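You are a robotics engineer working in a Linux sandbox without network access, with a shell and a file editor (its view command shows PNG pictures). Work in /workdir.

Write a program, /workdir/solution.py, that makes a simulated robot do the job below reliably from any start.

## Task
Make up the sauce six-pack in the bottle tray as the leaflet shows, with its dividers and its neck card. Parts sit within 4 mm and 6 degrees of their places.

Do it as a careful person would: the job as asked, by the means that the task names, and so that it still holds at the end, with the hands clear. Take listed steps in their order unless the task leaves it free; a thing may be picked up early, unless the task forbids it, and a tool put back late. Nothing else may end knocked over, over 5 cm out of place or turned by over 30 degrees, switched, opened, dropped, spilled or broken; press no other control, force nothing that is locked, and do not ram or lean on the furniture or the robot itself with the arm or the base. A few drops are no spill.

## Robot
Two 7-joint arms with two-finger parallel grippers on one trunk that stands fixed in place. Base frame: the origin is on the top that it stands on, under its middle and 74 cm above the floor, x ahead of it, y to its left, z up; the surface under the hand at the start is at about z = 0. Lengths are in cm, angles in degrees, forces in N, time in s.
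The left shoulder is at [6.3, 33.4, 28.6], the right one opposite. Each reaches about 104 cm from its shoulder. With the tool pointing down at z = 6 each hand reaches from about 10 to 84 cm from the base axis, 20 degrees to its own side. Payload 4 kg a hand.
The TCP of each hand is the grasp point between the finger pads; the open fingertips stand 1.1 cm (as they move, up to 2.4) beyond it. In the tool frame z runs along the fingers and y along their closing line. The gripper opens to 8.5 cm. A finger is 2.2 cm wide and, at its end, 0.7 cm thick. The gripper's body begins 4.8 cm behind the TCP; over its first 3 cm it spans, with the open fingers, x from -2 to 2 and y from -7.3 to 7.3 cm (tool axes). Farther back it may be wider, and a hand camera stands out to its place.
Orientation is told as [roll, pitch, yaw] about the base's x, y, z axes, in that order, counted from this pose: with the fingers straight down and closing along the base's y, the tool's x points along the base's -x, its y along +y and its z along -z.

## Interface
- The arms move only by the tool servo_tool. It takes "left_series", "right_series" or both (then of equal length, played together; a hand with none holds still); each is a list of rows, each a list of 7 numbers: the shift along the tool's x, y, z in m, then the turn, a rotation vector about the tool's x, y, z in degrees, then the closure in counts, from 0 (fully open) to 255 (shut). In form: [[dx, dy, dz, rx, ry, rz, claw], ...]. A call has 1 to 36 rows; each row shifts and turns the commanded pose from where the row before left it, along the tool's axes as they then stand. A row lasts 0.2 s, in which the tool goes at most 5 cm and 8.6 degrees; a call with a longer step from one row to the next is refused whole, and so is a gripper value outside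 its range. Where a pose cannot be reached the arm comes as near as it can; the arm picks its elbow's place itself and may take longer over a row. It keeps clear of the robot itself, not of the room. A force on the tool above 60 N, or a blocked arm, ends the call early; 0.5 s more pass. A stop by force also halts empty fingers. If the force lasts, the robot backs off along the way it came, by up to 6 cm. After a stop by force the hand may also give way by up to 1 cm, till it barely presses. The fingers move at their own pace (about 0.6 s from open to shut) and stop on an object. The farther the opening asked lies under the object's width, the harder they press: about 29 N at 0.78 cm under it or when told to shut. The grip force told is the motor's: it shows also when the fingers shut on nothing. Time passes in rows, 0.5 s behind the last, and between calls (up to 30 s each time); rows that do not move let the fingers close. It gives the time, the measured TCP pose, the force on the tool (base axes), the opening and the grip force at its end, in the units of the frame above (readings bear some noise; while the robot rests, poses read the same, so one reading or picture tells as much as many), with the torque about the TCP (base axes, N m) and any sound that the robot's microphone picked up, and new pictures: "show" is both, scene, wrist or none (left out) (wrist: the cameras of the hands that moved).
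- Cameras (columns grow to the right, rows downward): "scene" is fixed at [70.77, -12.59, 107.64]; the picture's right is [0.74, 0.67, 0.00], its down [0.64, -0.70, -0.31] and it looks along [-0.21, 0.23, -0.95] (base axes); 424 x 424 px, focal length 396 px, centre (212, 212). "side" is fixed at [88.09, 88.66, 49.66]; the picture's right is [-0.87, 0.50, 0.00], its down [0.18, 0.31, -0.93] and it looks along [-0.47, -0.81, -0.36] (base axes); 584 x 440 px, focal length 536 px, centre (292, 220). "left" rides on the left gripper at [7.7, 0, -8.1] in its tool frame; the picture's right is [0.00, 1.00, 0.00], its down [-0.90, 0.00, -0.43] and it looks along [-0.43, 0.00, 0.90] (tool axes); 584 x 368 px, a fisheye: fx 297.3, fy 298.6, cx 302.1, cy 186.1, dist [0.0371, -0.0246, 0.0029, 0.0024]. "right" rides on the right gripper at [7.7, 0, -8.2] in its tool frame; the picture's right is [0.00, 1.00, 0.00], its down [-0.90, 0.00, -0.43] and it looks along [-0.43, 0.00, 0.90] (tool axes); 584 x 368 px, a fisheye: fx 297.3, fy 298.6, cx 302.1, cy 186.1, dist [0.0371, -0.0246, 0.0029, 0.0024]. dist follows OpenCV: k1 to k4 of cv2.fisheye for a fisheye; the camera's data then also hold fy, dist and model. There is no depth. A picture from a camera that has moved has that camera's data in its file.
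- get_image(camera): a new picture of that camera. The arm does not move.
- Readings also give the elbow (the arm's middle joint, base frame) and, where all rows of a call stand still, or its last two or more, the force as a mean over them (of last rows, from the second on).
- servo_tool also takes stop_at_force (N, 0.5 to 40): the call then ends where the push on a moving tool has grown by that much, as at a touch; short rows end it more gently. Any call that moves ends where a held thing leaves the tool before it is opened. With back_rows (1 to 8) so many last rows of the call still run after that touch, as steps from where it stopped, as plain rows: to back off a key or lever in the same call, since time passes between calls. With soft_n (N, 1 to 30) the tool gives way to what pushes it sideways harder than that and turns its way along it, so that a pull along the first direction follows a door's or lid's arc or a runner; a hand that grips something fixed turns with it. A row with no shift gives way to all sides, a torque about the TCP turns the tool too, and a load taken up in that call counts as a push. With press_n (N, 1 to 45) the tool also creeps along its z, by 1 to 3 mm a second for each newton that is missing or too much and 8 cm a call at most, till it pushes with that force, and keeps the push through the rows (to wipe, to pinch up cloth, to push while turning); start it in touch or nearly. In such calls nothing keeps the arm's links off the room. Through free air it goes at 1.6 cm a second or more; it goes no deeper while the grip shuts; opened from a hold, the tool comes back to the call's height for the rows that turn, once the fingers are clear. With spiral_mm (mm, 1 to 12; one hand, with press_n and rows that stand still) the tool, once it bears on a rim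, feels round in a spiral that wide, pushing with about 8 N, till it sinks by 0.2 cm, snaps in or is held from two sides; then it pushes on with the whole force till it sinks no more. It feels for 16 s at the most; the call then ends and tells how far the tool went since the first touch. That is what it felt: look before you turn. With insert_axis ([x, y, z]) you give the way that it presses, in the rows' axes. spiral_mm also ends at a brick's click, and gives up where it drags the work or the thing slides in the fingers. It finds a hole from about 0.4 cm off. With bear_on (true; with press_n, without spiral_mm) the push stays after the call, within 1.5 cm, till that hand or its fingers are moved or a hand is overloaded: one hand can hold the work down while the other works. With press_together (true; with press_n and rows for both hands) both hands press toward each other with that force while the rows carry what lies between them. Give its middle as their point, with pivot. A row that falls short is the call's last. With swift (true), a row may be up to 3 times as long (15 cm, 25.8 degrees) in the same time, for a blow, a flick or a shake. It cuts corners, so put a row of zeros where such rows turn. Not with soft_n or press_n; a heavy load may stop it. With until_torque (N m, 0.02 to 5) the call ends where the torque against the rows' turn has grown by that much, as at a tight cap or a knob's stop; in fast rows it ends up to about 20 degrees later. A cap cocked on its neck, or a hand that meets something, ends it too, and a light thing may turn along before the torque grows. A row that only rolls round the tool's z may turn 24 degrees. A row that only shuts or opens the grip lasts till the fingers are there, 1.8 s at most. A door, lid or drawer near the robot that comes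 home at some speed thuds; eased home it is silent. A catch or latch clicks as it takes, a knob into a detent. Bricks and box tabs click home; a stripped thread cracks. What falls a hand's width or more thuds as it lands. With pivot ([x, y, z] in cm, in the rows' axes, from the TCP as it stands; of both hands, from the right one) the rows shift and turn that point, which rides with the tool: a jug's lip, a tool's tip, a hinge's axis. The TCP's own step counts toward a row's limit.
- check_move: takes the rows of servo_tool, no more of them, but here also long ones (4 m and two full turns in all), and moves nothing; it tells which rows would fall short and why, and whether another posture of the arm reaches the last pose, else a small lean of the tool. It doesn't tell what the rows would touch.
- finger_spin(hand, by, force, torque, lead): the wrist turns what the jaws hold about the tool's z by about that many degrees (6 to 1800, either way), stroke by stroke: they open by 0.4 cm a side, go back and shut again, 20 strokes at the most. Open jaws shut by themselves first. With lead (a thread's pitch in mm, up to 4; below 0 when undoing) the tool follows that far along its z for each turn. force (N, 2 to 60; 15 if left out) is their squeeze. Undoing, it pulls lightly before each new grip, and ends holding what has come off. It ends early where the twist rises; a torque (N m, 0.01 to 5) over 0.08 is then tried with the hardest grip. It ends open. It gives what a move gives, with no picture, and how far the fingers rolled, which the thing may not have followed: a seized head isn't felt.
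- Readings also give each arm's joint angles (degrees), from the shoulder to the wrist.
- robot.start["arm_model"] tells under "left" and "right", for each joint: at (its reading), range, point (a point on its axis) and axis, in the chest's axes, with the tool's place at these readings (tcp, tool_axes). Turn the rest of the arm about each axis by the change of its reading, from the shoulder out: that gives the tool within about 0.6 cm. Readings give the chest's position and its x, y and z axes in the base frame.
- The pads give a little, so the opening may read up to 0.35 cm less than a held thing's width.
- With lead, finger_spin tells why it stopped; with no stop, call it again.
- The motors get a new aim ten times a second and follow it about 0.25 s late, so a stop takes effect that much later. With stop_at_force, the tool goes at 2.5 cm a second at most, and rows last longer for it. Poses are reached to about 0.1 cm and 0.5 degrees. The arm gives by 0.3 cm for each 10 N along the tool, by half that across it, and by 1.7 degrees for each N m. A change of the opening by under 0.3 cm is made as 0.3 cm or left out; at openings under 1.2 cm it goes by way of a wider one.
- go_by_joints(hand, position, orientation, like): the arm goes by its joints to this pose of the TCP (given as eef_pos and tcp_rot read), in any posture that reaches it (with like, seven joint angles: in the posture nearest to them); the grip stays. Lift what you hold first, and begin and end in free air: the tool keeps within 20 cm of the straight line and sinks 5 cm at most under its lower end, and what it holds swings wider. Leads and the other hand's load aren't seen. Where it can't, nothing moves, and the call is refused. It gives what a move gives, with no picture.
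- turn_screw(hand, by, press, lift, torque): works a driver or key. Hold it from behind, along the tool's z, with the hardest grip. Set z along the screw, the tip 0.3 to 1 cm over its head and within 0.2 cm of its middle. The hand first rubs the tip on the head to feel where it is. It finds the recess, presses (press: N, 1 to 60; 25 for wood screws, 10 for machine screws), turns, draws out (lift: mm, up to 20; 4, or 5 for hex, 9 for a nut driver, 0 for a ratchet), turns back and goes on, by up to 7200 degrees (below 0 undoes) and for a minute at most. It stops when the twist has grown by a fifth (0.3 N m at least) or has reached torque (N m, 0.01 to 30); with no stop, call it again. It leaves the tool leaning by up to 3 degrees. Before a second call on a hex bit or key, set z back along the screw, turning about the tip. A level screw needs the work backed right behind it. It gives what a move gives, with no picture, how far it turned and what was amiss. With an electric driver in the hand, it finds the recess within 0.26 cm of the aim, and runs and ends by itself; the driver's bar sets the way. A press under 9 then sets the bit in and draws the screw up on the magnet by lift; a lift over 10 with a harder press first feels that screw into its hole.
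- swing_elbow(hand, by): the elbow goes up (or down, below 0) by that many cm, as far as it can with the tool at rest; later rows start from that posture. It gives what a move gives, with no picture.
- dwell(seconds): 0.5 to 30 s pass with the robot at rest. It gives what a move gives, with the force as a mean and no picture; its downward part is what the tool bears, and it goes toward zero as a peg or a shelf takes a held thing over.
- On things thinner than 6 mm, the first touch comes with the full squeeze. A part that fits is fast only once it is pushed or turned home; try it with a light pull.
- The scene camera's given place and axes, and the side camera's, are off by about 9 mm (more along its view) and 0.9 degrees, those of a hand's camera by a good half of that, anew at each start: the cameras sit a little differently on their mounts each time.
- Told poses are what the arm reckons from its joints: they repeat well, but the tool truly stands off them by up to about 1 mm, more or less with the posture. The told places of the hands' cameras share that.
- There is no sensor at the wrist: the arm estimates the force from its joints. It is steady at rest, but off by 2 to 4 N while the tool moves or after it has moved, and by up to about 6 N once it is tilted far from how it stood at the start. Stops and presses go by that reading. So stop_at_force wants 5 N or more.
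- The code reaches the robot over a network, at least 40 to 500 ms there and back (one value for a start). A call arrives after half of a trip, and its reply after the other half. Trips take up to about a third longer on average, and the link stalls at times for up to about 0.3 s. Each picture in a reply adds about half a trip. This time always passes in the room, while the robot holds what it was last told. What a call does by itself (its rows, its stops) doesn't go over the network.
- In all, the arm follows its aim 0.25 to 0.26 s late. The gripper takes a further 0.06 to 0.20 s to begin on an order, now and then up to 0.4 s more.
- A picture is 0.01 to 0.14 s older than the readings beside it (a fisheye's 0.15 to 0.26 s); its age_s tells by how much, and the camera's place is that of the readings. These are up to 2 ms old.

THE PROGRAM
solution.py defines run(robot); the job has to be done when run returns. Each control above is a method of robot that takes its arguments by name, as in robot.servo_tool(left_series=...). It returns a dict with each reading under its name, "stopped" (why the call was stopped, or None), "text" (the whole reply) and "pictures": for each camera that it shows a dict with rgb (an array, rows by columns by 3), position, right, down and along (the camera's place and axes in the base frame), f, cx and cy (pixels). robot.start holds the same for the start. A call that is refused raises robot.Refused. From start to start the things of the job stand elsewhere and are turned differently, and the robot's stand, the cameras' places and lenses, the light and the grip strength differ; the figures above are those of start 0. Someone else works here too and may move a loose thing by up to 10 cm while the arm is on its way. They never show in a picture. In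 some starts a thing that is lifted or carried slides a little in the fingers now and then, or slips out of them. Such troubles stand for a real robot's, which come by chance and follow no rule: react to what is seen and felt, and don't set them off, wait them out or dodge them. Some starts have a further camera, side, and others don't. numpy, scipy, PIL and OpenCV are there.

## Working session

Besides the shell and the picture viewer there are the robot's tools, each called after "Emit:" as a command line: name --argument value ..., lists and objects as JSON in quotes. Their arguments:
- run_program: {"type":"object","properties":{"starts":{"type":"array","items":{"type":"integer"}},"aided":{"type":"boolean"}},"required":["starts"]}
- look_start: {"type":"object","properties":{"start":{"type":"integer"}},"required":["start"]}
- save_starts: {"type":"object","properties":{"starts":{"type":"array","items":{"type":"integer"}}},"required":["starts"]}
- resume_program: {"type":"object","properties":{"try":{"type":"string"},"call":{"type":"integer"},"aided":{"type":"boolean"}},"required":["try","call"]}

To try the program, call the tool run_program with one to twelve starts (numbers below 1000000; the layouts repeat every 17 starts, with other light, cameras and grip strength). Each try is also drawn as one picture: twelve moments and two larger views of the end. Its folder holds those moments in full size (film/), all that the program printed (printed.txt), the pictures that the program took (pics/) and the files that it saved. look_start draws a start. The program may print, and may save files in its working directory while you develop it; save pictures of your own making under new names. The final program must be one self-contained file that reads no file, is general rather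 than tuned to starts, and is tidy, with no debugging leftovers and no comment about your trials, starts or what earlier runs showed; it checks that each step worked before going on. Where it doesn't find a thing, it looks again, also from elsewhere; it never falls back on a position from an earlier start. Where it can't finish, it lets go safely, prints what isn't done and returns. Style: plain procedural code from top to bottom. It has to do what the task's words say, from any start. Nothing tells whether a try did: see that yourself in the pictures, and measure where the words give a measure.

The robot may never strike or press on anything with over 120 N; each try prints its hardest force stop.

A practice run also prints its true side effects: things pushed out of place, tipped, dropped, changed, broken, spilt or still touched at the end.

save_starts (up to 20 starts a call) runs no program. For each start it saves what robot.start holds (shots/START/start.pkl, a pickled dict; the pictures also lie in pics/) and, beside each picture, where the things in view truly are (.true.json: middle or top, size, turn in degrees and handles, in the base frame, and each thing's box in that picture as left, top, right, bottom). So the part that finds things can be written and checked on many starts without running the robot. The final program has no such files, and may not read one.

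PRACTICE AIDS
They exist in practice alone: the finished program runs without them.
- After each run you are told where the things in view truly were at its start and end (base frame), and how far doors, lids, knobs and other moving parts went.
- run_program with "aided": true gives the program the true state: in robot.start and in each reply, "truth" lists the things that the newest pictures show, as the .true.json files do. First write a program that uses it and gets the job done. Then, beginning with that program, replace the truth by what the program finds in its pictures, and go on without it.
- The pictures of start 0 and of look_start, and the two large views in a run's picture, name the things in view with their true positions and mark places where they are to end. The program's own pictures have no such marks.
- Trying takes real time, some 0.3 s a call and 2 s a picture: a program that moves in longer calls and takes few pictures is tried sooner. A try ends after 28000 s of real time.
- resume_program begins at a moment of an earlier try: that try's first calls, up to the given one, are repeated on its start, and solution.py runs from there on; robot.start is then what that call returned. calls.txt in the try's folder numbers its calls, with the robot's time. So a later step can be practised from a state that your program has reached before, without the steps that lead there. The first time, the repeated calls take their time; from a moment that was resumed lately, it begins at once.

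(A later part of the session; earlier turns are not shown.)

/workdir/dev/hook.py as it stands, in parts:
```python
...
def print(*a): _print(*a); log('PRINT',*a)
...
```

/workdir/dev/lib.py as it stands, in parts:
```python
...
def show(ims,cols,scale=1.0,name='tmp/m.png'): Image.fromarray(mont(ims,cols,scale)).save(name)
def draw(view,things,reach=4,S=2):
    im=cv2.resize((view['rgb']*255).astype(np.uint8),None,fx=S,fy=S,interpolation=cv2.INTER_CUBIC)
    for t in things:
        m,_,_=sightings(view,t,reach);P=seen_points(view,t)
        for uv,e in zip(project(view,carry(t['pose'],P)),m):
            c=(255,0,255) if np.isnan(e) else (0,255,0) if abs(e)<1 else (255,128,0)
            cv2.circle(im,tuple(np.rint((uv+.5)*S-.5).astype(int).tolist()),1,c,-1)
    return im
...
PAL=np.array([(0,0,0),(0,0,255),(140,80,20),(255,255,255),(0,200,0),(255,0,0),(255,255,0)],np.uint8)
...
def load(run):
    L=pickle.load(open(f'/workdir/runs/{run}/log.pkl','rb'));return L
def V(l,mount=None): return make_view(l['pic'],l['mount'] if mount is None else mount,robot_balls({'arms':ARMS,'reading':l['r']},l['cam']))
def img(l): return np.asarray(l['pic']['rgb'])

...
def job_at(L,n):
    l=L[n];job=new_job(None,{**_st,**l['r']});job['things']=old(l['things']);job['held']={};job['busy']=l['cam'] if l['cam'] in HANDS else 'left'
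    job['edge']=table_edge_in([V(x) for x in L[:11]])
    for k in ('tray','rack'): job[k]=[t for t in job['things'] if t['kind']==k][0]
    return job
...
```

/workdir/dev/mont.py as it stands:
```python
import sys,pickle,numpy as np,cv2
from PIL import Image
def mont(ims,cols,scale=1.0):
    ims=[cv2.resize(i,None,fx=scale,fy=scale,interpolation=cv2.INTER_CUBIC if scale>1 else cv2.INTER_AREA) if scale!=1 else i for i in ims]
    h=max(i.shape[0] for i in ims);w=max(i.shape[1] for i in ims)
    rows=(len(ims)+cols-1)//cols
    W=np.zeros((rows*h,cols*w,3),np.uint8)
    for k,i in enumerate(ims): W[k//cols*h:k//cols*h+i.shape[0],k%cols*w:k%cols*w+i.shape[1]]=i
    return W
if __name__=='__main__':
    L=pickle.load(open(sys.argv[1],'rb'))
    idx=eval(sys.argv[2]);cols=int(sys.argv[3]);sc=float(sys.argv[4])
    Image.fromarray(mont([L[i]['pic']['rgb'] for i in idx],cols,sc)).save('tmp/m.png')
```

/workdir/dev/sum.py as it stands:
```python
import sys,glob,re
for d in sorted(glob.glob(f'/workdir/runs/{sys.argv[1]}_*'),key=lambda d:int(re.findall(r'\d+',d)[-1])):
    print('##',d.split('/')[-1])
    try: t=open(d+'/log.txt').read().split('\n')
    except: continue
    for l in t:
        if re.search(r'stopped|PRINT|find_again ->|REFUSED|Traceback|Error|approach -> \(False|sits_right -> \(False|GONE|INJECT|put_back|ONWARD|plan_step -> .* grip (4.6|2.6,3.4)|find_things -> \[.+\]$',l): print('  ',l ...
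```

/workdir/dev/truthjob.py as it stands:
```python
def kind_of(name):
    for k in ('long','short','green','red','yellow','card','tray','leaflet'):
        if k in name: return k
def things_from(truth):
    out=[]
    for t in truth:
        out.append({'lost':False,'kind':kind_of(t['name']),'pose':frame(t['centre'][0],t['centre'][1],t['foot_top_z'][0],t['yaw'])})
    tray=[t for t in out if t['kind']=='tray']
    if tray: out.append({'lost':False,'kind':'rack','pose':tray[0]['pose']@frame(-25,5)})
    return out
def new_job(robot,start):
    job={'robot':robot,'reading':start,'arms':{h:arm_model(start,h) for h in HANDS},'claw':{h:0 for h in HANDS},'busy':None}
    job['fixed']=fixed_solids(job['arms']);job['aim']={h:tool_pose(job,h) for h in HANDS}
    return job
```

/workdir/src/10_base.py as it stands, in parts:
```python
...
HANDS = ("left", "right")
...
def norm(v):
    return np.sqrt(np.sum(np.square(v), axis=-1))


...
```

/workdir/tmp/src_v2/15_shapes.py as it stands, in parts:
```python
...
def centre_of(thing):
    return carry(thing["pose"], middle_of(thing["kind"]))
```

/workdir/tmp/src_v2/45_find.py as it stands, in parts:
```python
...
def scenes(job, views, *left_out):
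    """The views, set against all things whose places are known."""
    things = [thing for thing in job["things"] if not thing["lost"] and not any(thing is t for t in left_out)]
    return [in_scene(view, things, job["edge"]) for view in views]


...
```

Emit:
run_program --starts '[100,101,102,103,104,105,106,107,108,109,110,111]' --aided true

```text
start 100: the program ran to its end; ended at 453 s after 240 calls; force stops 0; side effects: none; picture: runs/013_start100/film.png
truly, at the start (base frame, cm): long divider middle [29.0, 50.0, 3.5], turned -90.0 degrees; short divider middle [21.0, 50.0, 3.5], turned -90.0 degrees; short divider middle [25.0, 50.0, 3.5], turned -90.0 degrees; red sauce bottle middle [17.3, -1.0, 6.5], turned 74.0 degrees; red sauce bottle middle [20.3, 8.8, 6.5], turned -90.0 degrees; green sauce bottle middle [27.3, 7.3, 6.5], turned 88.0 degrees; green sauce bottle middle [8.8, 14.3, 6.5], turned 78.0 degrees; yellow sauce bottle middle [35.1, 0.0, 6.5], turned -32.0 degrees; yellow sauce bottle middle [20.4, -9.9, 6.5], turned 20.0 degrees; neck card middle [8.7, 47.9, 3.2], turned 96.0 degrees; six-pack leaflet middle [46.9, 32.8, 13.3], turned -94.0 degrees; bottle tray middle [20.0, 25.0, 2.6], turned -90.0 degrees
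truly, at the end (base frame, cm): long divider middle [19.9, 24.9, 3.2], turned 90.0 degrees; short divider middle [19.8, 27.6, 3.2], turned -180.0 degrees; short divider middle [19.9, 22.3, 3.2], turned -180.0 degrees; red sauce bottle middle [22.7, 19.8, 6.7], turned 42.0 degrees; red sauce bottle middle [17.4, 30.4, 6.7], turned -120.0 degrees; green sauce bottle middle [17.3, 25.0, 6.7], turned 61.0 degrees; green sauce bottle middle [22.5, 25.2, 6.7], turned 110.0 degrees; yellow sauce bottle middle [17.4, 19.7, 6.7], turned -33.0 degrees; yellow sauce bottle middle [22.7, 30.4, 6.7], turned 22.0 degrees; neck card middle [19.9, 25.0, 12.5], turned -89.0 degrees
The six-pack is made up.
t 452.7 calls 240 cpu 32

start 101: the program ran to its end; ended at 233 s after 110 calls; force stops 0; side effects: none; picture: runs/013_start101/film.png
truly, at the start (base frame, cm): long divider middle [29.0, 50.0, 3.5], turned -90.0 degrees; short divider middle [21.0, 50.0, 3.5], turned -90.0 degrees; short divider middle [25.0, 50.0, 3.5], turned -90.0 degrees; red sauce bottle middle [34.5, 2.0, 6.5], turned -74.0 degrees; red sauce bottle middle [16.3, 7.9, 6.5], turned -44.0 degrees; green sauce bottle middle [21.3, -14.9, 6.5], turned 36.0 degrees; green sauce bottle middle [27.0, 2.0, 6.5], turned 104.0 degrees; yellow sauce bottle middle [31.6, 20.7, 6.5], turned -118.0 degrees; yellow sauce bottle middle [22.0, -6.3, 6.5], turned -95.0 degrees; neck card middle [9.6, 49.7, 3.2], turned -77.0 degrees; six-pack leaflet middle [49.1, 30.9, 13.3], turned -84.0 degrees; bottle tray middle [20.0, 25.0, 2.6], turned -90.0 degrees
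truly, at the end (base frame, cm): long divider middle [23.6, 29.2, 4.5], turned 178.0 degrees; short divider middle [21.0, 50.0, 3.5], turned -90.0 degrees; short divider middle [25.0, 50.0, 3.5], turned -90.0 degrees; red sauce bottle middle [34.5, 2.0, 6.5], turned -74.0 degrees; red sauce bottle middle [16.3, 7.9, 6.5], turned -44.0 degrees; green sauce bottle middle [21.3, -14.9, 6.5], turned 36.0 degrees; green sauce bottle middle [27.0, 2.0, 6.5], turned 104.0 degrees; yellow sauce bottle middle [50.1, -5.1, 6.5], turned 174.0 degrees; yellow sauce bottle middle [22.0, -6.3, 6.5], turned -95.0 degrees; neck card middle [9.6, 49.7, 3.2], turned -77.0 degrees
Trouble: the left arm did not arrive (stopped (left hand): the held thing left the tool; the commanded pose is now the measured one).
Trouble: no arm can bring the long divider to its place.
Trouble: no arm can bring the long divider to its place.
Trouble: no arm can bring the long divider to its place.
Not in place: long divider, short divider, short divider, green bottle, green bottle, red bottle, red bottle, yellow bottle, yellow bottle, neck card.
t 232.8 calls 110 cpu 28

start 102: the program ran to its end; ended at 466 s after 249 calls; force stops 0; side effects: none; picture: runs/013_start102/film.png
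truly, at the start (base frame, cm): long divider middle [31.0, -20.0, 3.5], turned 90.0 degrees; short divider middle [39.0, -20.0, 3.5], turned 90.0 degrees; short divider middle [35.0, -20.0, 3.5], turned 90.0 degrees; red sauce bottle middle [41.4, 20.9, 6.5], turned -20.0 degrees; red sauce bottle middle [58.2, 26.0, 6.5], turned -12.0 degrees; green sauce bottle middle [26.8, 43.4, 6.5], turned -167.0 degrees; green sauce bottle middle [33.3, 29.6, 6.5], turned 26.0 degrees; yellow sauce bottle middle [56.0, -2.1, 6.5], turned 148.0 degrees; yellow sauce bottle middle [48.3, 37.5, 6.5], turned -34.0 degrees; neck card middle [52.5, -20.0, 3.2], turned -161.0 degrees; bottle tray middle [40.0, 5.0, 2.6], turned 90.0 degrees; six-pack leaflet middle [18.2, 1.0, 13.3], turned 92.0 degrees
truly, at the end (base frame, cm): long divider middle [39.9, 5.0, 3.2], turned 90.0 degrees; short divider middle [39.9, 2.4, 3.2], turned -180.0 degrees; short divider middle [39.9, 7.7, 3.2], turned 180.0 degrees; red sauce bottle middle [37.3, 10.3, 6.7], turned -18.0 degrees; red sauce bottle middle [42.6, -0.2, 6.7], turned -36.0 degrees; green sauce bottle middle [42.7, 4.9, 6.7], turned 67.0 degrees; green sauce bottle middle [37.4, 4.9, 6.7], turned 56.0 degrees; yellow sauce bottle middle [37.3, -0.3, 6.7], turned 120.0 degrees; yellow sauce bottle middle [42.7, 10.3, 6.7], turned -67.0 degrees; neck card middle [40.0, 5.0, 12.5], turned -90.0 degrees
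The six-pack is made up.
t 466.0 calls 249 cpu 31

start 103: the program ran to its end; ended at 560 s after 252 calls; force stops 0; side effects: none; picture: runs/013_start103/film.png
truly, at the start (base frame, cm): long divider middle [21.9, -0.7, 3.5], turned 45.0 degrees; short divider middle [27.6, -6.4, 3.5], turned 45.0 degrees; short divider middle [24.7, -3.5, 3.5], turned 45.0 degrees; red sauce bottle middle [63.6, 48.1, 6.5], turned -82.0 degrees; red sauce bottle middle [52.7, 1.5, 6.5], turned -107.0 degrees; green sauce bottle middle [53.1, 29.5, 6.5], turned 155.0 degrees; green sauce bottle middle [62.0, 18.8, 6.5], turned -171.0 degrees; yellow sauce bottle middle [69.4, 9.1, 6.5], turned -23.0 degrees; yellow sauce bottle middle [71.3, 21.3, 6.5], turned -3.0 degrees; neck card middle [34.5, -15.8, 3.2], turned 132.0 degrees; bottle tray middle [46.0, 10.6, 2.6], turned 45.0 degrees; six-pack leaflet middle [23.0, 24.2, 13.3], turned 41.0 degrees
truly, at the end (base frame, cm): long divider middle [45.9, 10.6, 3.2], turned 45.0 degrees; short divider middle [47.8, 12.5, 3.2], turned -45.0 degrees; short divider middle [44.1, 8.7, 3.2], turned -45.0 degrees; red sauce bottle middle [44.1, 5.0, 6.7], turned -161.0 degrees; red sauce bottle middle [47.9, 16.2, 6.7], turned -128.0 degrees; green sauce bottle middle [44.1, 12.5, 6.7], turned 141.0 degrees; green sauce bottle middle [47.9, 8.7, 6.7], turned 175.0 degrees; yellow sauce bottle middle [51.6, 12.4, 6.7], turned -69.0 degrees; yellow sauce bottle middle [40.4, 8.7, 6.7], turned -51.0 degrees; neck card middle [46.0, 10.6, 12.5], turned -135.0 degrees
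The six-pack is made up.
t 559.9 calls 252 cpu 38

start 104: the program ran to its end; ended at 925 s after 439 calls; force stops 0; side effects: none; picture: runs/013_start104/film.png
truly, at the start (base frame, cm): long divider middle [29.0, 50.0, 3.5], turned -90.0 degrees; short divider middle [21.0, 50.0, 3.5], turned -90.0 degrees; short divider middle [25.0, 50.0, 3.5], turned -90.0 degrees; red sauce bottle middle [10.3, 20.7, 6.5], turned -161.0 degrees; red sauce bottle middle [11.2, 13.1, 6.5], turned -94.0 degrees; green sauce bottle middle [4.2, -16.7, 6.5], turned -152.0 degrees; green sauce bottle middle [25.0, -6.8, 6.5], turned 123.0 degrees; yellow sauce bottle middle [35.9, 27.1, 6.5], turned 62.0 degrees; yellow sauce bottle middle [29.4, 9.4, 6.5], turned 43.0 degrees; neck card middle [6.9, 48.5, 3.2], turned -99.0 degrees; six-pack leaflet middle [51.2, 20.9, 13.3], turned -92.0 degrees; bottle tray middle [20.0, 25.0, 2.6], turned -90.0 degrees
truly, at the end (base frame, cm): long divider middle [20.1, 25.2, 3.2], turned 90.0 degrees; short divider middle [20.1, 27.8, 3.2], turned 180.0 degrees; short divider middle [20.2, 22.5, 3.2], turned -180.0 degrees; red sauce bottle middle [17.4, 30.3, 6.7], turned -168.0 degrees; red sauce bottle middle [22.7, 19.7, 6.7], turned -98.0 degrees; green sauce bottle middle [22.8, 25.0, 6.7], turned 22.0 degrees; green sauce bottle middle [17.4, 25.0, 6.7], turned -152.0 degrees; yellow sauce bottle middle [22.6, 30.2, 6.7], turned -25.0 degrees; yellow sauce bottle middle [17.3, 19.8, 6.7], turned 168.0 degrees; neck card middle [19.9, 25.0, 12.5], turned 89.0 degrees
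Trouble: the green bottle is not in the hand.
Trouble: the right arm did not arrive (stopped (right hand): the held thing left the tool; the commanded pose is now the measured one).
Trouble: the right arm did not arrive (stopped (right hand): the held thing left the tool; the commanded pose is now the measured one).
Trouble: the yellow bottle is not in the hand.
Trouble: the yellow bottle is not in the hand.
The six-pack is made up.
t 925.1 calls 439 cpu 80

start 105: the program ran to its end; ended at 546 s after 274 calls; force stops 0; side effects: none; picture: runs/013_start105/film.png
truly, at the start (base frame, cm): long divider middle [31.0, -20.0, 3.5], turned 90.0 degrees; short divider middle [39.0, -20.0, 3.5], turned 90.0 degrees; short divider middle [35.0, -20.0, 3.5], turned 90.0 degrees; red sauce bottle middle [44.2, 36.5, 6.5], turned -125.0 degrees; red sauce bottle middle [20.1, 29.4, 6.5], turned 93.0 degrees; green sauce bottle middle [50.7, 46.9, 6.5], turned -146.0 degrees; green sauce bottle middle [50.1, 11.7, 6.5], turned -155.0 degrees; yellow sauce bottle middle [34.9, 45.9, 6.5], turned -117.0 degrees; yellow sauce bottle middle [35.8, 20.9, 6.5], turned 126.0 degrees; neck card middle [49.9, -14.0, 3.2], turned -47.0 degrees; bottle tray middle [40.0, 5.0, 2.6], turned 90.0 degrees; six-pack leaflet middle [17.1, -2.6, 13.3], turned 94.0 degrees
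truly, at the end (base frame, cm): long divider middle [40.0, 5.0, 3.2], turned 90.0 degrees; short divider middle [39.9, 2.3, 3.2], turned -180.0 degrees; short divider middle [39.9, 7.6, 3.2], turned 180.0 degrees; red sauce bottle middle [37.6, 10.3, 6.7], turned 175.0 degrees; red sauce bottle middle [42.7, -0.3, 6.7], turned 65.0 degrees; green sauce bottle middle [42.8, 4.8, 6.7], turned 129.0 degrees; green sauce bottle middle [37.5, 5.1, 6.7], turned 177.0 degrees; yellow sauce bottle middle [42.8, 10.3, 6.7], turned -144.0 degrees; yellow sauce bottle middle [37.4, -0.4, 6.7], turned 132.0 degrees; neck card middle [40.1, 5.0, 12.5], turned -91.0 degrees
The six-pack is made up.
t 546.3 calls 274 cpu 34

start 106: the program ran to its end; ended at 467 s after 259 calls; force stops 0; side effects: none; picture: runs/013_start106/film.png
truly, at the start (base frame, cm): long divider middle [14.8, -7.8, 3.5], turned 45.0 degrees; short divider middle [20.5, -13.4, 3.5], turned 45.0 degrees; short divider middle [17.7, -10.6, 3.5], turned 45.0 degrees; red sauce bottle middle [51.5, 8.6, 6.5], turned 81.0 degrees; red sauce bottle middle [57.2, 34.9, 6.5], turned 108.0 degrees; green sauce bottle middle [58.3, 13.4, 6.5], turned -37.0 degrees; green sauce bottle middle [52.7, 45.5, 6.5], turned -90.0 degrees; yellow sauce bottle middle [49.5, -9.9, 6.5], turned -36.0 degrees; yellow sauce bottle middle [76.1, 15.0, 6.5], turned -109.0 degrees; neck card middle [29.4, -20.0, 3.2], turned 145.0 degrees; six-pack leaflet middle [24.0, 24.8, 13.3], turned 45.0 degrees; bottle tray middle [38.9, 3.5, 2.6], turned 45.0 degrees
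truly, at the end (base frame, cm): long divider middle [38.9, 3.6, 3.2], turned 45.0 degrees; short divider middle [40.7, 5.4, 3.2], turned -45.0 degrees; short divider middle [36.9, 1.7, 3.2], turned -45.0 degrees; red sauce bottle middle [40.7, 9.2, 6.7], turned 99.0 degrees; red sauce bottle middle [37.0, -2.2, 6.7], turned 100.0 degrees; green sauce bottle middle [37.1, 5.4, 6.7], turned -54.0 degrees; green sauce bottle middle [40.7, 1.7, 6.7], turned -103.0 degrees; yellow sauce bottle middle [33.3, 1.7, 6.7], turned -71.0 degrees; yellow sauce bottle middle [44.6, 5.4, 6.7], turned -156.0 degrees; neck card middle [38.9, 3.6, 12.5], turned -135.0 degrees
Trouble: the yellow bottle is not in the hand.
The six-pack is made up.
t 466.6 calls 259 cpu 37

start 107: the program ran to its end; ended at 620 s after 334 calls; force stops 0; side effects: none; picture: runs/013_start107/film.png
truly, at the start (base frame, cm): long divider middle [29.0, 50.0, 3.5], turned -90.0 degrees; short divider middle [21.0, 50.0, 3.5], turned -90.0 degrees; short divider middle [25.0, 50.0, 3.5], turned -90.0 degrees; red sauce bottle middle [41.0, -4.1, 6.5], turned -131.0 degrees; red sauce bottle middle [25.2, -16.4, 6.5], turned -119.0 degrees; green sauce bottle middle [10.7, 11.4, 6.5], turned 173.0 degrees; green sauce bottle middle [7.9, 21.9, 6.5], turned -137.0 degrees; yellow sauce bottle middle [25.2, -8.0, 6.5], turned -39.0 degrees; yellow sauce bottle middle [27.7, 3.9, 6.5], turned -168.0 degrees; neck card middle [6.0, 46.9, 3.2], turned -13.0 degrees; six-pack leaflet middle [47.2, 37.0, 13.3], turned -76.0 degrees; bottle tray middle [20.0, 25.0, 2.6], turned -90.0 degrees
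truly, at the end (base frame, cm): long divider middle [20.0, 25.1, 3.2], turned 90.0 degrees; short divider middle [19.9, 27.7, 3.2], turned 180.0 degrees; short divider middle [20.0, 22.5, 3.2], turned 180.0 degrees; red sauce bottle middle [17.4, 30.5, 6.7], turned -125.0 degrees; red sauce bottle middle [22.7, 19.8, 6.7], turned -120.0 degrees; green sauce bottle middle [17.4, 25.1, 6.7], turned 165.0 degrees; green sauce bottle middle [22.7, 25.1, 6.7], turned -114.0 degrees; yellow sauce bottle middle [22.8, 30.5, 6.7], turned 48.0 degrees; yellow sauce bottle middle [17.4, 19.7, 6.7], turned -145.0 degrees; neck card middle [20.0, 25.1, 12.5], turned 90.0 degrees
Trouble: the green bottle is not in the hand.
Trouble: the green bottle is not in the hand.
Trouble: the right arm did not arrive (stopped (right hand): the held thing left the tool; the commanded pose is now the measured one).
The six-pack is made up.
t 620.2 calls 334 cpu 57

start 108: the program ran to its end; ended at 528 s after 300 calls; force stops 0; side effects: none; picture: runs/013_start108/film.png
truly, at the start (base frame, cm): long divider middle [55.9, 43.1, 3.5], turned -135.0 degrees; short divider middle [50.2, 48.8, 3.5], turned -135.0 degrees; short divider middle [53.0, 46.0, 3.5], turned -135.0 degrees; red sauce bottle middle [23.3, -1.5, 6.5], turned -144.0 degrees; red sauce bottle middle [1.5, 17.0, 6.5], turned 5.0 degrees; green sauce bottle middle [9.9, 8.7, 6.5], turned -35.0 degrees; green sauce bottle middle [22.2, 17.3, 6.5], turned 41.0 degrees; yellow sauce bottle middle [36.9, 20.5, 6.5], turned 95.0 degrees; yellow sauce bottle middle [15.2, 1.1, 6.5], turned 6.0 degrees; neck card middle [27.9, 50.3, 3.2], turned -178.0 degrees; six-pack leaflet middle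 [50.0, 8.4, 13.3], turned -131.0 degrees; bottle tray middle [31.8, 31.8, 2.6], turned -135.0 degrees
truly, at the end (base frame, cm): long divider middle [31.8, 31.9, 3.2], turned -135.0 degrees; short divider middle [29.9, 30.1, 3.2], turned 135.0 degrees; short divider middle [33.6, 33.9, 3.2], turned 135.0 degrees; red sauce bottle middle [33.7, 37.5, 6.7], turned -39.0 degrees; red sauce bottle middle [29.9, 26.3, 6.7], turned -66.0 degrees; green sauce bottle middle [29.9, 33.7, 6.7], turned 38.0 degrees; green sauce bottle middle [33.7, 29.9, 6.7], turned 55.0 degrees; yellow sauce bottle middle [26.2, 30.0, 6.7], turned 118.0 degrees; yellow sauce bottle middle [37.4, 33.7, 6.7], turned -66.0 degrees; neck card middle [31.8, 31.8, 12.5], turned -135.0 degrees
The six-pack is made up.
t 528.4 calls 300 cpu 40

start 109: the program ran to its end; ended at 1091 s after 519 calls; force stops 0; side effects: none; picture: runs/013_start109/film.png
truly, at the start (base frame, cm): long divider middle [29.0, 50.0, 3.5], turned -90.0 degrees; short divider middle [21.0, 50.0, 3.5], turned -90.0 degrees; short divider middle [25.0, 50.0, 3.5], turned -90.0 degrees; red sauce bottle middle [5.7, 11.7, 6.5], turned 135.0 degrees; red sauce bottle middle [31.7, 21.6, 6.5], turned 45.0 degrees; green sauce bottle middle [15.4, -18.1, 6.5], turned -172.0 degrees; green sauce bottle middle [6.4, 23.7, 6.5], turned 54.0 degrees; yellow sauce bottle middle [32.7, 6.2, 6.5], turned 60.0 degrees; yellow sauce bottle middle [23.1, 5.8, 6.5], turned -71.0 degrees; neck card middle [5.9, 54.8, 3.2], turned 84.0 degrees; six-pack leaflet middle [47.7, 34.9, 13.3], turned -90.0 degrees; bottle tray middle [20.0, 25.0, 2.6], turned -90.0 degrees
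truly, at the end (base frame, cm): long divider middle [19.8, 25.1, 3.2], turned 90.0 degrees; short divider middle [19.8, 27.6, 3.2], turned -180.0 degrees; short divider middle [19.8, 22.3, 3.2], turned 180.0 degrees; red sauce bottle middle [17.3, 30.5, 6.7], turned 86.0 degrees; red sauce bottle middle [35.6, 31.7, 2.3], turned -180.0 degrees; green sauce bottle middle [17.4, 25.1, 6.7], turned 153.0 degrees; green sauce bottle middle [22.5, 25.1, 6.7], turned 123.0 degrees; yellow sauce bottle middle [32.7, 6.2, 6.5], turned 60.0 degrees; yellow sauce bottle middle [23.1, 5.8, 6.5], turned -71.0 degrees; neck card middle [5.9, 54.8, 3.2], turned 84.0 degrees
Trouble: the short divider is not in the hand.
Trouble: the green bottle is not in the hand.
Trouble: the red bottle is not in the hand.
Trouble: no arm can bring the red bottle to its place.
Trouble: no arm can bring the red bottle to its place.
Trouble: no arm can bring the red bottle to its place.
Not in place: red bottle, yellow bottle, yellow bottle, neck card.
t 1090.5 calls 519 cpu 116

start 110: the program ran to its end; ended at 513 s after 275 calls; force stops 0; side effects: none; picture: runs/013_start110/film.png
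truly, at the start (base frame, cm): long divider middle [31.0, -40.0, 3.5], turned 90.0 degrees; short divider middle [39.0, -40.0, 3.5], turned 90.0 degrees; short divider middle [35.0, -40.0, 3.5], turned 90.0 degrees; red sauce bottle middle [56.2, -18.7, 6.5], turned 3.0 degrees; red sauce bottle middle [45.5, 13.7, 6.5], turned 108.0 degrees; green sauce bottle middle [26.6, 24.0, 6.5], turned 4.0 degrees; green sauce bottle middle [36.4, 9.6, 6.5], turned -162.0 degrees; yellow sauce bottle middle [50.9, -3.4, 6.5], turned -47.0 degrees; yellow sauce bottle middle [48.5, 30.6, 6.5], turned -54.0 degrees; neck card middle [49.2, -47.6, 3.2], turned -107.0 degrees; bottle tray middle [40.0, -15.0, 2.6], turned 90.0 degrees; six-pack leaflet middle [20.1, -3.9, 13.3], turned 91.0 degrees
truly, at the end (base frame, cm): long divider middle [40.0, -15.0, 3.2], turned 90.0 degrees; short divider middle [39.9, -12.3, 3.2], turned 180.0 degrees; short divider middle [40.0, -17.6, 3.2], turned 180.0 degrees; red sauce bottle middle [37.4, -9.7, 6.7], turned 36.0 degrees; red sauce bottle middle [42.6, -20.3, 6.7], turned 111.0 degrees; green sauce bottle middle [42.5, -15.0, 6.7], turned -54.0 degrees; green sauce bottle middle [37.3, -15.0, 6.7], turned -159.0 degrees; yellow sauce bottle middle [37.2, -20.4, 6.7], turned -42.0 degrees; yellow sauce bottle middle [42.6, -9.7, 6.7], turned -146.0 degrees; neck card middle [40.0, -15.1, 12.5], turned -90.0 degrees
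The six-pack is made up.
t 513.2 calls 275 cpu 35

start 111: the program ran to its end; ended at 832 s after 462 calls; force stops 0; side effects: none; picture: runs/013_start111/film.png
truly, at the start (base frame, cm): long divider middle [55.9, 43.1, 3.5], turned -135.0 degrees; short divider middle [50.2, 48.8, 3.5], turned -135.0 degrees; short divider middle [53.0, 46.0, 3.5], turned -135.0 degrees; red sauce bottle middle [3.9, 21.4, 6.5], turned -69.0 degrees; red sauce bottle middle [43.3, 29.2, 6.5], turned -117.0 degrees; green sauce bottle middle [27.5, 18.2, 6.5], turned 56.0 degrees; green sauce bottle middle [17.4, 18.9, 6.5], turned -143.0 degrees; yellow sauce bottle middle [13.4, 0.2, 6.5], turned 88.0 degrees; yellow sauce bottle middle [3.7, 9.3, 6.5], turned 40.0 degrees; neck card middle [22.8, 44.5, 3.2], turned -118.0 degrees; six-pack leaflet middle [49.0, 7.8, 13.3], turned -136.0 degrees; bottle tray middle [31.8, 31.8, 2.6], turned -135.0 degrees
truly, at the end (base frame, cm): long divider middle [31.9, 31.9, 3.2], turned -135.0 degrees; short divider middle [30.0, 30.0, 3.2], turned 135.0 degrees; short divider middle [33.8, 33.8, 3.2], turned 135.0 degrees; red sauce bottle middle [29.8, 26.3, 6.7], turned -81.0 degrees; red sauce bottle middle [33.5, 37.7, 6.7], turned -97.0 degrees; green sauce bottle middle [29.9, 33.8, 6.7], turned 167.0 degrees; green sauce bottle middle [33.6, 30.1, 6.7], turned -138.0 degrees; yellow sauce bottle middle [26.1, 30.2, 6.7], turned -159.0 degrees; yellow sauce bottle middle [37.4, 33.8, 6.7], turned 119.0 degrees; neck card middle [31.7, 31.9, 12.5], turned -135.0 degrees
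Trouble: the green bottle is not in the hand.
Trouble: the yellow bottle is not in the hand.
Trouble: the yellow bottle is not in the hand.
Trouble: the yellow bottle does not go down into its place.
Trouble: the left arm did not arrive (stopped (left hand): the held thing left the tool; the commanded pose is now the measured one).
The six-pack is made up.
t 832.0 calls 462 cpu 97
```

```bash
cd /workdir && grep -h 'stray_bottle' runs/013_*/log.txt | sed 's/.*-> //; s/array//g' | cut -c1-200 | head -24; python dev/sum.py 013 190 | grep -v PRINT | awk '/^##/{p=($2~/101|109|111/)} p' | sed 's/stopped servo_tool //; s/the force on the tool changed.*/FORCE/' | cut -c1-175
```

```text
('green', ([22.61, 24.98]), ([-0.12,  0.06]), 0.14, 'true', [[-0.05, -0.08], [-0.15, 0.11], [0.06, 0.02], [0.04, 0.01], [0.04, -0.08], [0.06, 0.01]]) (0.7s)
('green', ([42.57,  4.99]), ([-0.23, -0.08]), 0.24, 'true', [[0.1, -0.08], [-0.2, -0.09], [0.0, 0.02], [-0.0, 0.11], [-0.0, 0.02], [0.1, 0.01]]) (0.8s)
('red', ([42.57, -0.31]), ([-0.08,  0.07]), 0.11, 'true', [[0.05, -0.08], [0.05, -0.09], [-0.05, 0.02], [-0.05, 0.11], [-0.05, 0.02], [0.05, 0.01]]) (0.7s)
('yellow', ([51.57, 12.48]), ([-0.11, -0.08]), 0.13, 'true', [[-0.04, 0.04], [0.01, -0.01], [0.01, -0.01], [0.06, 0.04], [0.0, -0.01], [-0.04, -0.06]]) (0.6s)
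('red', ([22.72, 19.72]), ([0.05, 0.17]), 0.18, 'true', [[-0.0, -0.04], [0.1, -0.03], [-0.0, -0.04], [0.1, 0.17], [-0.1, 0.06], [-0.1, -0.13]]) (0.7s)
('yellow', ([17.42, 19.72]), ([0.02, 0.11]), 0.11, 'true', [[0.02, -0.0], [0.12, 0.0], [0.01, -0.0], [0.02, 0.0], [-0.08, 0.1], [-0.09, -0.1]]) (0.7s)
('red', ([42.74, -0.45]), ([-0.08,  0.16]), 0.18, 'true', [[0.03, 0.09], [0.03, -0.19], [0.12, -0.01], [-0.05, 0.11], [-0.15, -0.01], [0.02, 0.01]]) (0.7s)
('yellow', ([37.45, -0.43]), ([-0.12,  0.13]), 0.18, 'true', [[0.02, 0.11], [0.02, -0.18], [0.1, 0.01], [0.03, 0.02], [-0.17, 0.01], [0.0, 0.02]]) (0.6s)
('yellow', ([42.78, 10.15]), ([-0.05, -0.12]), 0.13, 'true', [[-0.0, 0.13], [0.0, -0.16], [0.08, 0.03], [0.02, 0.04], [-0.08, -0.07], [-0.02, 0.04]]) (0.7s)
('yellow', ([33.29,  1.64]), ([0.13, 0.02]), 0.13, 'true', [[0.07, -0.01], [-0.07, 0.04], [-0.08, 0.05], [-0.02, -0.11], [0.02, 0.03], [0.08, -0.0]]) (0.6s)
('yellow', ([22.74, 30.36]), ([ 0.08, -0.21]), 0.23, 'true', [[-0.02, 0.02], [-0.02, 0.02], [-0.02, 0.12], [-0.02, 0.02], [-0.02, -0.08], [0.08, -0.08]]) (0.6s)
('yellow', ([17.44, 19.76]), ([0.08, 0.04]), 0.09, 'true', [[-0.02, -0.02], [-0.02, -0.02], [-0.02, 0.08], [-0.02, -0.02], [-0.02, -0.12], [0.08, 0.08]]) (0.7s)
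('yellow', ([26.16, 30.04]), ([ 0.16, -0.09]), 0.18, 'true', [[0.02, 0.14], [-0.02, -0.11], [0.08, 0.09], [-0.08, 0.04], [0.07, -0.11], [-0.07, -0.06]]) (0.6s)
('green', ([29.9 , 33.79]), ([0.06, 0.16]), 0.17, 'true', [[0.04, 0.13], [-0.01, -0.13], [0.1, 0.08], [-0.06, 0.02], [-0.01, -0.02], [-0.05, -0.08]]) (0.6s)
('red', ([33.65, 37.54]), ([0.15, 0.09]), 0.18, 'true', [[-0.04, -0.04], [0.01, -0.09], [0.11, 0.11], [-0.05, 0.06], [0.0, 0.01], [-0.04, -0.04]]) (0.7s)
('yellow', ([26.16, 30.04]), ([0.08, 0.05]), 0.09, 'true', [[-0.03, -0.02], [0.03, -0.08], [0.03, 0.03], [-0.03, 0.07], [0.02, 0.03], [-0.02, -0.03]]) (0.6s)
('yellow', ([ 37.25, -20.31]), ([0.1 , 0.16]), 0.19, 'true', [[-0.0, 0.03], [-0.1, 0.04], [0.09, 0.03], [0.01, 0.04], [0.01, 0.03], [-0.01, -0.16]]) (0.7s)
('yellow', ([42.57, -9.72]), ([-0.05, -0.18]), 0.19, 'true', [[0.02, 0.05], [-0.08, 0.05], [0.11, 0.05], [0.03, 0.05], [-0.07, -0.05], [0.01, -0.15]]) (0.6s)
('green', ([ 42.56, -15.02]), ([-0.13, -0.01]), 0.13, 'true', [[0.02, 0.01], [-0.08, 0.02], [0.11, 0.01], [0.03, 0.02], [-0.07, -0.09], [0.01, 0.02]]) (0.7s)
('red', ([29.81, 26.25]), ([ 0.14, -0.21]), 0.25, 'true', [[0.02, 0.01], [-0.02, -0.14], [-0.12, 0.16], [0.12, -0.19], [-0.03, 0.16], [0.03, 0.01]]) (0.7s)
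('green', ([33.55, 29.99]), ([-0.06, -0.21]), 0.21, 'true', [[0.06, -0.02], [0.01, -0.18], [-0.09, 0.13], [-0.05, -0.03], [0.0, 0.13], [0.06, -0.03]]) (0.7s)
('green', ([29.8 , 33.74]), ([ 0.08, -0.11]), 0.14, 'true', [[0.06, -0.07], [0.01, 0.07], [-0.09, 0.08], [-0.05, -0.08], [0.0, 0.08], [0.06, -0.08]]) (0.7s)
## 013_start101
   [ 125.4 c52]   stopped go_by_joints stopped (left hand): the held thing left the tool
   [ 148.8 c67] find_again -> long at [23.67 29.23  4.55] yaw -2.6 lean 91 err [0.07 0.03 0.05] dyaw -0.6 tilt 91 (5.7s)
   [ 197.6 c94] find_again -> long at [23.67 29.21  4.51] yaw -2.6 lean 91 err [0.07 0.01 0.01] dyaw -0.6 tilt 91 (5.1s)
   [ 216.4 c106] find_again -> long at [23.68 29.23  4.5 ] yaw -2.6 lean 91 err [ 0.08  0.03 -0.  ] dyaw -0.6 tilt 91 (5.2s)
## 013_start109
   [ 223.5 c92]   stopped in row 4 (left hand): the held thing left the tool
   [ 253.9 c107] find_again -> short at [21.1  49.95  3.5 ] yaw 89.9 lean 0 err [ 0.1  -0.05  0.  ] dyaw -0.1 tilt 0 (4.1s)
   [ 332.7 c149] approach -> (False, 'green LOST at [ 6.38 23.72  6.45] yaw 4.7 lean 0 err [-0.02  0.02 -0.05] dyaw 0.0 tilt 0') (0.5s)
   [ 354.4 c161] find_again -> green at [ 6.53 23.72  6.45] yaw -1.8 lean 0 err [ 0.13  0.02 -0.05] dyaw 0.0 tilt 0 (3.7s)
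   [ 365.0 c166] approach -> (False, 'green LOST at [ 6.53 23.72  6.45] yaw -1.8 lean 0 err [ 0.13  0.02 -0.05] dyaw 0.0 tilt 0') (0.6s)
   [ 386.9 c178] find_again -> green at [ 6.51 23.73  6.45] yaw -1.1 lean 0 err [ 0.11  0.03 -0.05] dyaw 0.0 tilt 0 (3.8s)
   [ 397.6 c183] approach -> (False, 'green LOST at [ 6.51 23.73  6.45] yaw -1.1 lean 0 err [ 0.11  0.03 -0.05] dyaw 0.0 tilt 0') (0.6s)
   [ 419.4 c195] find_again -> green at [ 6.51 23.72  6.45] yaw -1.2 lean 0 err [ 0.11  0.02 -0.05] dyaw 0.0 tilt 0 (3.9s)
   [ 439.0 c204]   stopped in row 4 (left hand): the held thing left the tool
   [ 464.2 c219] find_again -> green at [ 6.87 23.55  6.45] yaw 0.8 lean 0 err [ 0.07 -0.05 -0.05] dyaw 0.0 tilt 0 (3.9s)
   [ 474.9 c224] approach -> (False, 'green LOST at [ 6.87 23.55  6.45] yaw 0.8 lean 0 err [ 0.07 -0.05 -0.05] dyaw 0.0 tilt 0') (0.5s)
   [ 495.9 c236] find_again -> green at [ 6.87 23.56  6.45] yaw 0.4 lean 0 err [ 0.07 -0.04 -0.05] dyaw 0.0 tilt 0 (3.9s)
   [ 506.5 c241] approach -> (False, 'green LOST at [ 6.87 23.56  6.45] yaw 0.4 lean 0 err [ 0.07 -0.04 -0.05] dyaw 0.0 tilt 0') (0.5s)
   [ 527.5 c253] find_again -> green at [ 6.87 23.56  6.45] yaw 2.7 lean 0 err [ 0.07 -0.04 -0.05] dyaw 0.0 tilt 0 (3.9s)
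   [ 538.1 c258] approach -> (False, 'green LOST at [ 6.87 23.56  6.45] yaw 2.7 lean 0 err [ 0.07 -0.04 -0.05] dyaw 0.0 tilt 0') (0.5s)
   [ 559.1 c270] find_again -> green at [ 6.87 23.54  6.45] yaw 2.2 lean 0 err [ 0.07 -0.06 -0.05] dyaw 0.0 tilt 0 (3.8s)
   [ 569.6 c275] approach -> (False, 'green LOST at [ 6.87 23.54  6.45] yaw 2.2 lean 0 err [ 0.07 -0.06 -0.05] dyaw 0.0 tilt 0') (0.6s)
   [ 590.7 c287] find_again -> green at [ 6.85 23.55  6.45] yaw 1.7 lean 0 err [ 0.05 -0.05 -0.05] dyaw 0.0 tilt 0 (4.0s)
   [ 601.5 c292] approach -> (False, 'green LOST at [ 6.85 23.55  6.45] yaw 1.7 lean 0 err [ 0.05 -0.05 -0.05] dyaw 0.0 tilt 0') (0.6s)
   [ 622.6 c304] find_again -> green at [ 6.88 23.55  6.45] yaw 1.8 lean 0 err [ 0.08 -0.05 -0.05] dyaw 0.0 tilt 0 (4.1s)
   [ 633.5 c309] approach -> (False, 'green LOST at [ 6.88 23.55  6.45] yaw 1.8 lean 0 err [ 0.08 -0.05 -0.05] dyaw 0.0 tilt 0') (0.6s)
   [ 654.6 c321] find_again -> green at [ 6.87 23.55  6.45] yaw -1.5 lean 0 err [ 0.07 -0.05 -0.05] dyaw 0.0 tilt 0 (4.1s)
   [ 665.5 c326] approach -> (False, 'green LOST at [ 6.87 23.55  6.45] yaw -1.5 lean 0 err [ 0.07 -0.05 -0.05] dyaw 0.0 tilt 0') (0.6s)
   [ 690.6 c338] find_again -> green at [ 6.81 23.56  6.45] yaw 0.8 lean 0 err [ 0.01 -0.04 -0.05] dyaw 0.0 tilt 0 (4.0s)
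   [ 702.6 c343] approach -> (False, 'green LOST at [ 6.81 23.56  6.45] yaw 0.8 lean 0 err [ 0.01 -0.04 -0.05] dyaw 0.0 tilt 0') (0.6s)
   [ 727.6 c355] find_again -> green at [ 6.82 23.56  6.45] yaw 0.4 lean 0 err [ 0.02 -0.04 -0.05] dyaw 0.0 tilt 0 (4.2s)
   [ 739.7 c360] approach -> (False, 'green LOST at [ 6.82 23.56  6.45] yaw 0.4 lean 0 err [ 0.02 -0.04 -0.05] dyaw 0.0 tilt 0') (0.6s)
   [ 764.9 c372] find_again -> green at [ 6.83 23.56  6.45] yaw 1.3 lean 0 err [ 0.03 -0.04 -0.05] dyaw 0.0 tilt 0 (4.1s)
   [ 776.9 c377] approach -> (False, 'green LOST at [ 6.83 23.56  6.45] yaw 1.3 lean 0 err [ 0.03 -0.04 -0.05] dyaw 0.0 tilt 0') (0.6s)
   [ 802.0 c389] find_again -> green at [ 6.81 23.54  6.45] yaw 2.0 lean 0 err [ 0.01 -0.06 -0.05] dyaw 0.0 tilt 0 (4.2s)
   [ 814.2 c394] approach -> (False, 'green LOST at [ 6.81 23.54  6.45] yaw 2.0 lean 0 err [ 0.01 -0.06 -0.05] dyaw 0.0 tilt 0') (0.6s)
   [ 839.4 c406] find_again -> green at [ 6.84 23.54  6.45] yaw -2.1 lean 0 err [ 0.04 -0.06 -0.05] dyaw 0.0 tilt 0 (4.2s)
   [ 851.5 c411] approach -> (False, 'green at [ 7.31 22.85  6.45] yaw -5.3 lean 0 err [ 0.51 -0.75 -0.05] dyaw 0.0 tilt 0') (0.6s)
   [ 857.2 c416] approach -> (False, 'green at [ 6.74 23.53  6.45] yaw -2.0 lean 0 err [-0.06 -0.07 -0.05] dyaw 0.0 tilt 0') (0.6s)
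   [ 862.9 c421] approach -> (False, 'green at [ 7.26 22.83  6.45] yaw -7.0 lean 0 err [ 0.46 -0.77 -0.05] dyaw 0.0 tilt 0') (0.6s)
   [ 868.6 c426] approach -> (False, 'green at [ 6.72 23.55  6.45] yaw -9.2 lean 0 err [-0.08 -0.05 -0.05] dyaw 0.0 tilt 0') (0.6s)
   [ 933.3 c456]   stopped in row 4 (right hand): the held thing left the tool
   [ 961.4 c471] find_again -> red at [35.65 31.73  2.3 ] yaw -89.4 lean 90 err [0.05 0.03 0.  ] dyaw 0.0 tilt 90 (4.1s)
   [1035.9 c502] find_again -> red at [35.63 31.77  2.3 ] yaw -90.1 lean 90 err [0.03 0.07 0.  ] dyaw 0.0 tilt 90 (3.9s)
   [1072.3 c514] find_again -> red at [35.63 31.75  2.3 ] yaw -89.8 lean 90 err [0.03 0.05 0.  ] dyaw 0.0 tilt 90 (3.8s)
## 013_start111
   [ 246.5 c130] find_again -> green at [19.67 23.01  2.3 ] yaw -46.9 lean 90 err [-0.23  0.11  0.  ] dyaw 0.0 tilt 90 (4.3s)
   [ 246.5 c130] plan_step -> left cost 21.3 grip 4.6,5.6 lean 115 to [29.56 14.56  2.3 ] lean 90 | green at [19.67 23.01  2.3 ] yaw -46.9 lean 90 err [-0.23  0.11  0.  ] dyaw
   [ 301.4 c149] plan_step -> left cost 11.0 grip 4.6,7.0 lean 55 to [25. 10.  0.] lean 0 | green at [25.  10.   2.3] yaw 45.0 lean 90 err [-0.1 -0.4  0. ] dyaw 0.0 tilt 90 (7
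   [ 337.3 c167]   stopped in row 3 (left hand): FORCE
   [ 453.1 c243]   stopped in row 4 (left hand): the held thing left the tool
   [ 484.5 c258] find_again -> yellow at [13.12  0.08  6.45] yaw 2.1 lean 0 err [-0.18  0.18 -0.05] dyaw 0.0 tilt 0 (2.9s)
   [ 499.4 c267]   stopped in row 4 (left hand): the held thing left the tool
   [ 520.9 c282] find_again -> yellow at [13.27  0.16  6.45] yaw 0.0 lean 0 err [-0.13  0.16 -0.05] dyaw 0.0 tilt 0 (2.9s)
   [ 566.4 c313]   stopped in row 1 (left hand): FORCE
   [ 569.2 c316]   stopped in row 1 (left hand): FORCE
   [ 572.2 c319]   stopped in row 1 (left hand): FORCE
   [ 575.0 c322]   stopped in row 1 (left hand): FORCE
   [ 578.0 c325]   stopped in row 1 (left hand): FORCE
   [ 580.9 c328]   stopped in row 1 (left hand): FORCE
   [ 583.8 c331]   stopped in row 1 (left hand): FORCE
   [ 587.8 c334] put_back 
   [ 589.1 c336]   stopped go_by_joints stopped (left hand): the held thing left the tool
   [ 591.6 c336] put_back TROUBLE the left arm did not arrive (stopped (left hand): the held thing left the tool)
   [ 591.6 c336] free_hands TROUBLE the left arm did not arrive (stopped (left hand): the held thing left the tool)
   [ 611.5 c351] find_again -> yellow at [15.76 10.02  2.3 ] yaw 9.6 lean 90 err [-0.24  0.12 -0.  ] dyaw 0.0 tilt 90 (3.2s)
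   [ 611.5 c351] plan_step -> right cost 15.0 grip 4.6,7.0 lean 55 to [15.  5.  0.] lean 0 | yellow at [15.76 10.02  2.3 ] yaw 9.6 lean 90 err [-0.24  0.12 -0.  ] dyaw 0.0 til
```

```bash
cd /workdir && cat > tmp/k.py <<'E'
exec(open('dev/lib.py').read())
ims=[]
for r in ('013_start101','013_start109'):
    L=load(r);ims+=[img(l) for l in L if l['cam'] in HANDS][-4:-1]
show(ims,3,0.8)
E
python tmp/k.py
```

```text
(no output)
```

View /workdir/tmp/m.png

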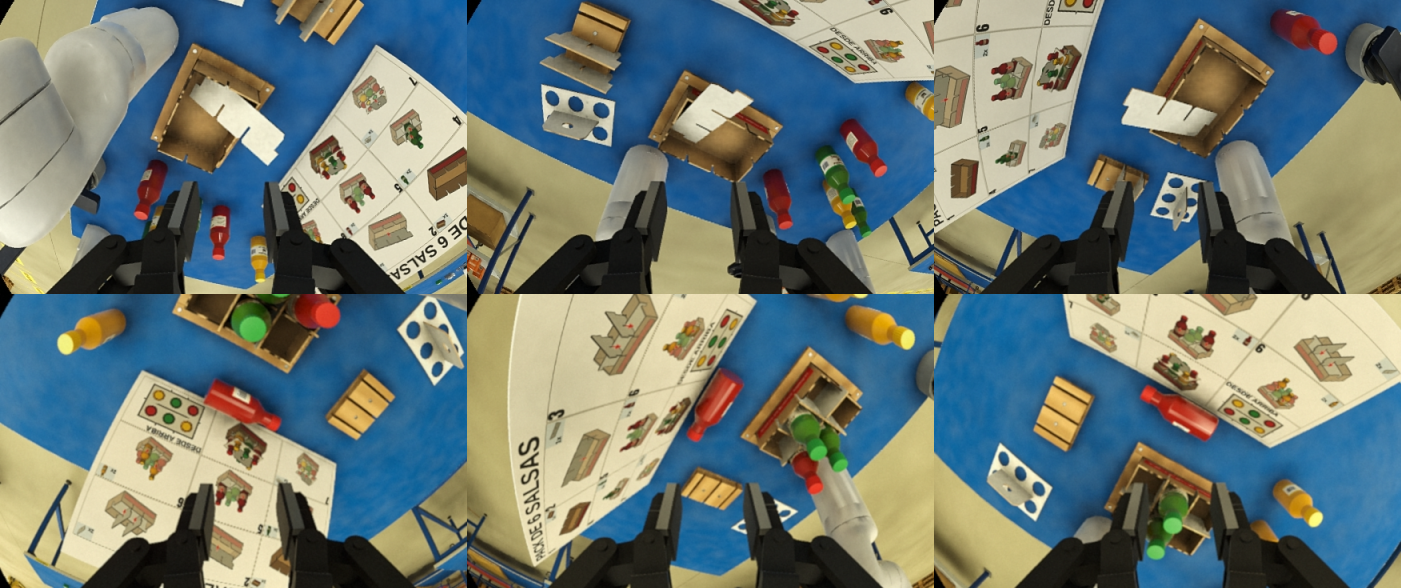

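```bash
cd /workdir && grep -E 'c(14[89]|28[3-9]|29[0-9]|30[0-9]|31[0-3]|33[1-4])\]' runs/013_start111/log.txt | cut -c1-200 | tail -14; grep -E 'c(149|166)\]' runs/013_start109/log.txt | cut -c1-200; cat > tmp/k.py <<'E'
exec(open('dev/lib.py').read())
L=load('013_start109');n=[i for i,l in enumerate(L) if l['call']<=166 and l['cam'] in HANDS][-1]
job=job_at(L,n);th=min(job['things'],key=lambda t:norm(centre_of(t)-(6.4,23.7,6)))
v=scenes(job,[V(L[n])],th)[0];ims=[draw(v,[th])[::2,::2],PAL[v['labels']]]
L=load('013_start111');ls=[l for l in L if l['call']<=313 and l['cam'] in HANDS][-2:];ims+=[img(l) for l in ls]
for l in ls: print(l['tag'],[t for t in l['truth'] if 'yellow' in t['name']],l['r']['left_eef_pos'],l['r']['left_tcp_rot'],l['r']['left_opening'])
show(ims,2,1.0)
E
python tmp/k.py
```

```text
[ 547.8 c299] sits_right -> (True, 97, 'yellow at [26.06 29.99  6.75] yaw 45.0 lean 0 err [-0.04 -0.21  0.05] dyaw 0.0 tilt 0') (0.2s)
[ 547.8 c299] plan_step ======== yellow
[ 547.8 c299] plan_step -> left cost 1.9 grip 2.6,5.0 lean 0 to [37.3  33.74  0.3 ] lean 0 | yellow at [3.53 9.43 6.45] yaw 7.7 lean 0 err [-0.17  0.13 -0.05] dyaw 0.0 tilt 0 (0.8s)
[ 552.7 c304]     fitted [98] yellow at [3.61 9.45 6.45] yaw 9.9 lean 0 err [-0.09  0.15 -0.05] dyaw 0.0 tilt 0 23 0.77
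[ 552.7 c304] approach -> (True, 'yellow at [3.61 9.45 6.45] yaw 9.9 lean 0 err [-0.09  0.15 -0.05] dyaw 0.0 tilt 0') (0.4s)
[ 560.4 c308] take -> 2.6 (0.0s)
[ 565.2 c311]     fitted [101] tray at [31.61 31.81  2.6 ] yaw 45.1 lean 0 err [-0.19 -0.19 -0.  ] dyaw 0.1 tilt 0 133 0.91
[ 565.2 c311] aim_at_tray -> [-0.07 -0.06  0.   -0.    0.   -0.05] (0.0s)
[ 566.4 c313]   stopped servo_tool stopped in row 1 (left hand): the force on the tool changed by as much as was asked; the commanded pose now lies on the row's line, as far along as th
[ 583.8 c331]   stopped servo_tool stopped in row 1 (left hand): the force on the tool changed by as much as was asked; the commanded pose now lies on the row's line, as far along as th
[ 586.0 c332] lower -> (False, array([ 0.5 , -0.04, -7.81, -0.2 ,  0.1 ,  0.08]), [1.3, 0.2, -2.0]) (0.1s)
[ 586.7 c333] PRINT Trouble: the yellow bottle does not go down into its place.
[ 586.7 c333] free_hands 
[ 587.8 c334] put_back 
[ 332.7 c149]     fitted [53] green at [ 6.44 23.62  6.45] yaw 5.2 lean 0 err [ 0.04 -0.08 -0.05] dyaw 0.0 tilt 0 11 0.73
[ 332.7 c149] approach -> (False, 'green LOST at [ 6.38 23.72  6.45] yaw 4.7 lean 0 err [-0.02  0.02 -0.05] dyaw 0.0 tilt 0') (0.5s)
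[ 365.0 c166]     fitted [62] green at [ 6.5  23.79  6.45] yaw -1.9 lean 0 err [ 0.1   0.09 -0.05] dyaw 0.0 tilt 0 8 0.53
[ 365.0 c166] approach -> (False, 'green LOST at [ 6.53 23.72  6.45] yaw -1.8 lean 0 err [ 0.13  0.02 -0.05] dyaw 0.0 tilt 0') (0.6s)
approach [{'name': 'yellow sauce bottle', 'centre': [26.1, 30.2, 6.7], 'size': [4.6, 4.6, 12.9], 'yaw': -159.0, 'tilt': 0, 'foot_top_z': [0.3, 13.2]}, {'name': 'yellow sauce bottle', 'centre': [3.7, 9.3, 6.5], 'size': [4.6, 4.6, 12.9], 'yaw': 40.0, 'tilt': 0, 'foot_top_z': [0.0, 12.9]}] [3.47, 9.4, 20.39] [0.1, 0.3, -142.6] 4.99
aim_at_tray [{'name': 'yellow sauce bottle', 'centre': [26.1, 30.2, 6.7], 'size': [4.6, 4.6, 12.9], 'yaw': -159.0, 'tilt': 0, 'foot_top_z': [0.3, 13.2]}, {'name': 'yellow sauce bottle', 'centre': [37.3, 33.7, 12.8], 'size': [4.6, 4.6, 12.9], 'yaw': 83.0, 'tilt': 1, 'foot_top_z': [6.3, 19.3]}] [37.33, 33.75, 20.64] [0.1, 0.0, -104.9] 2.55
```

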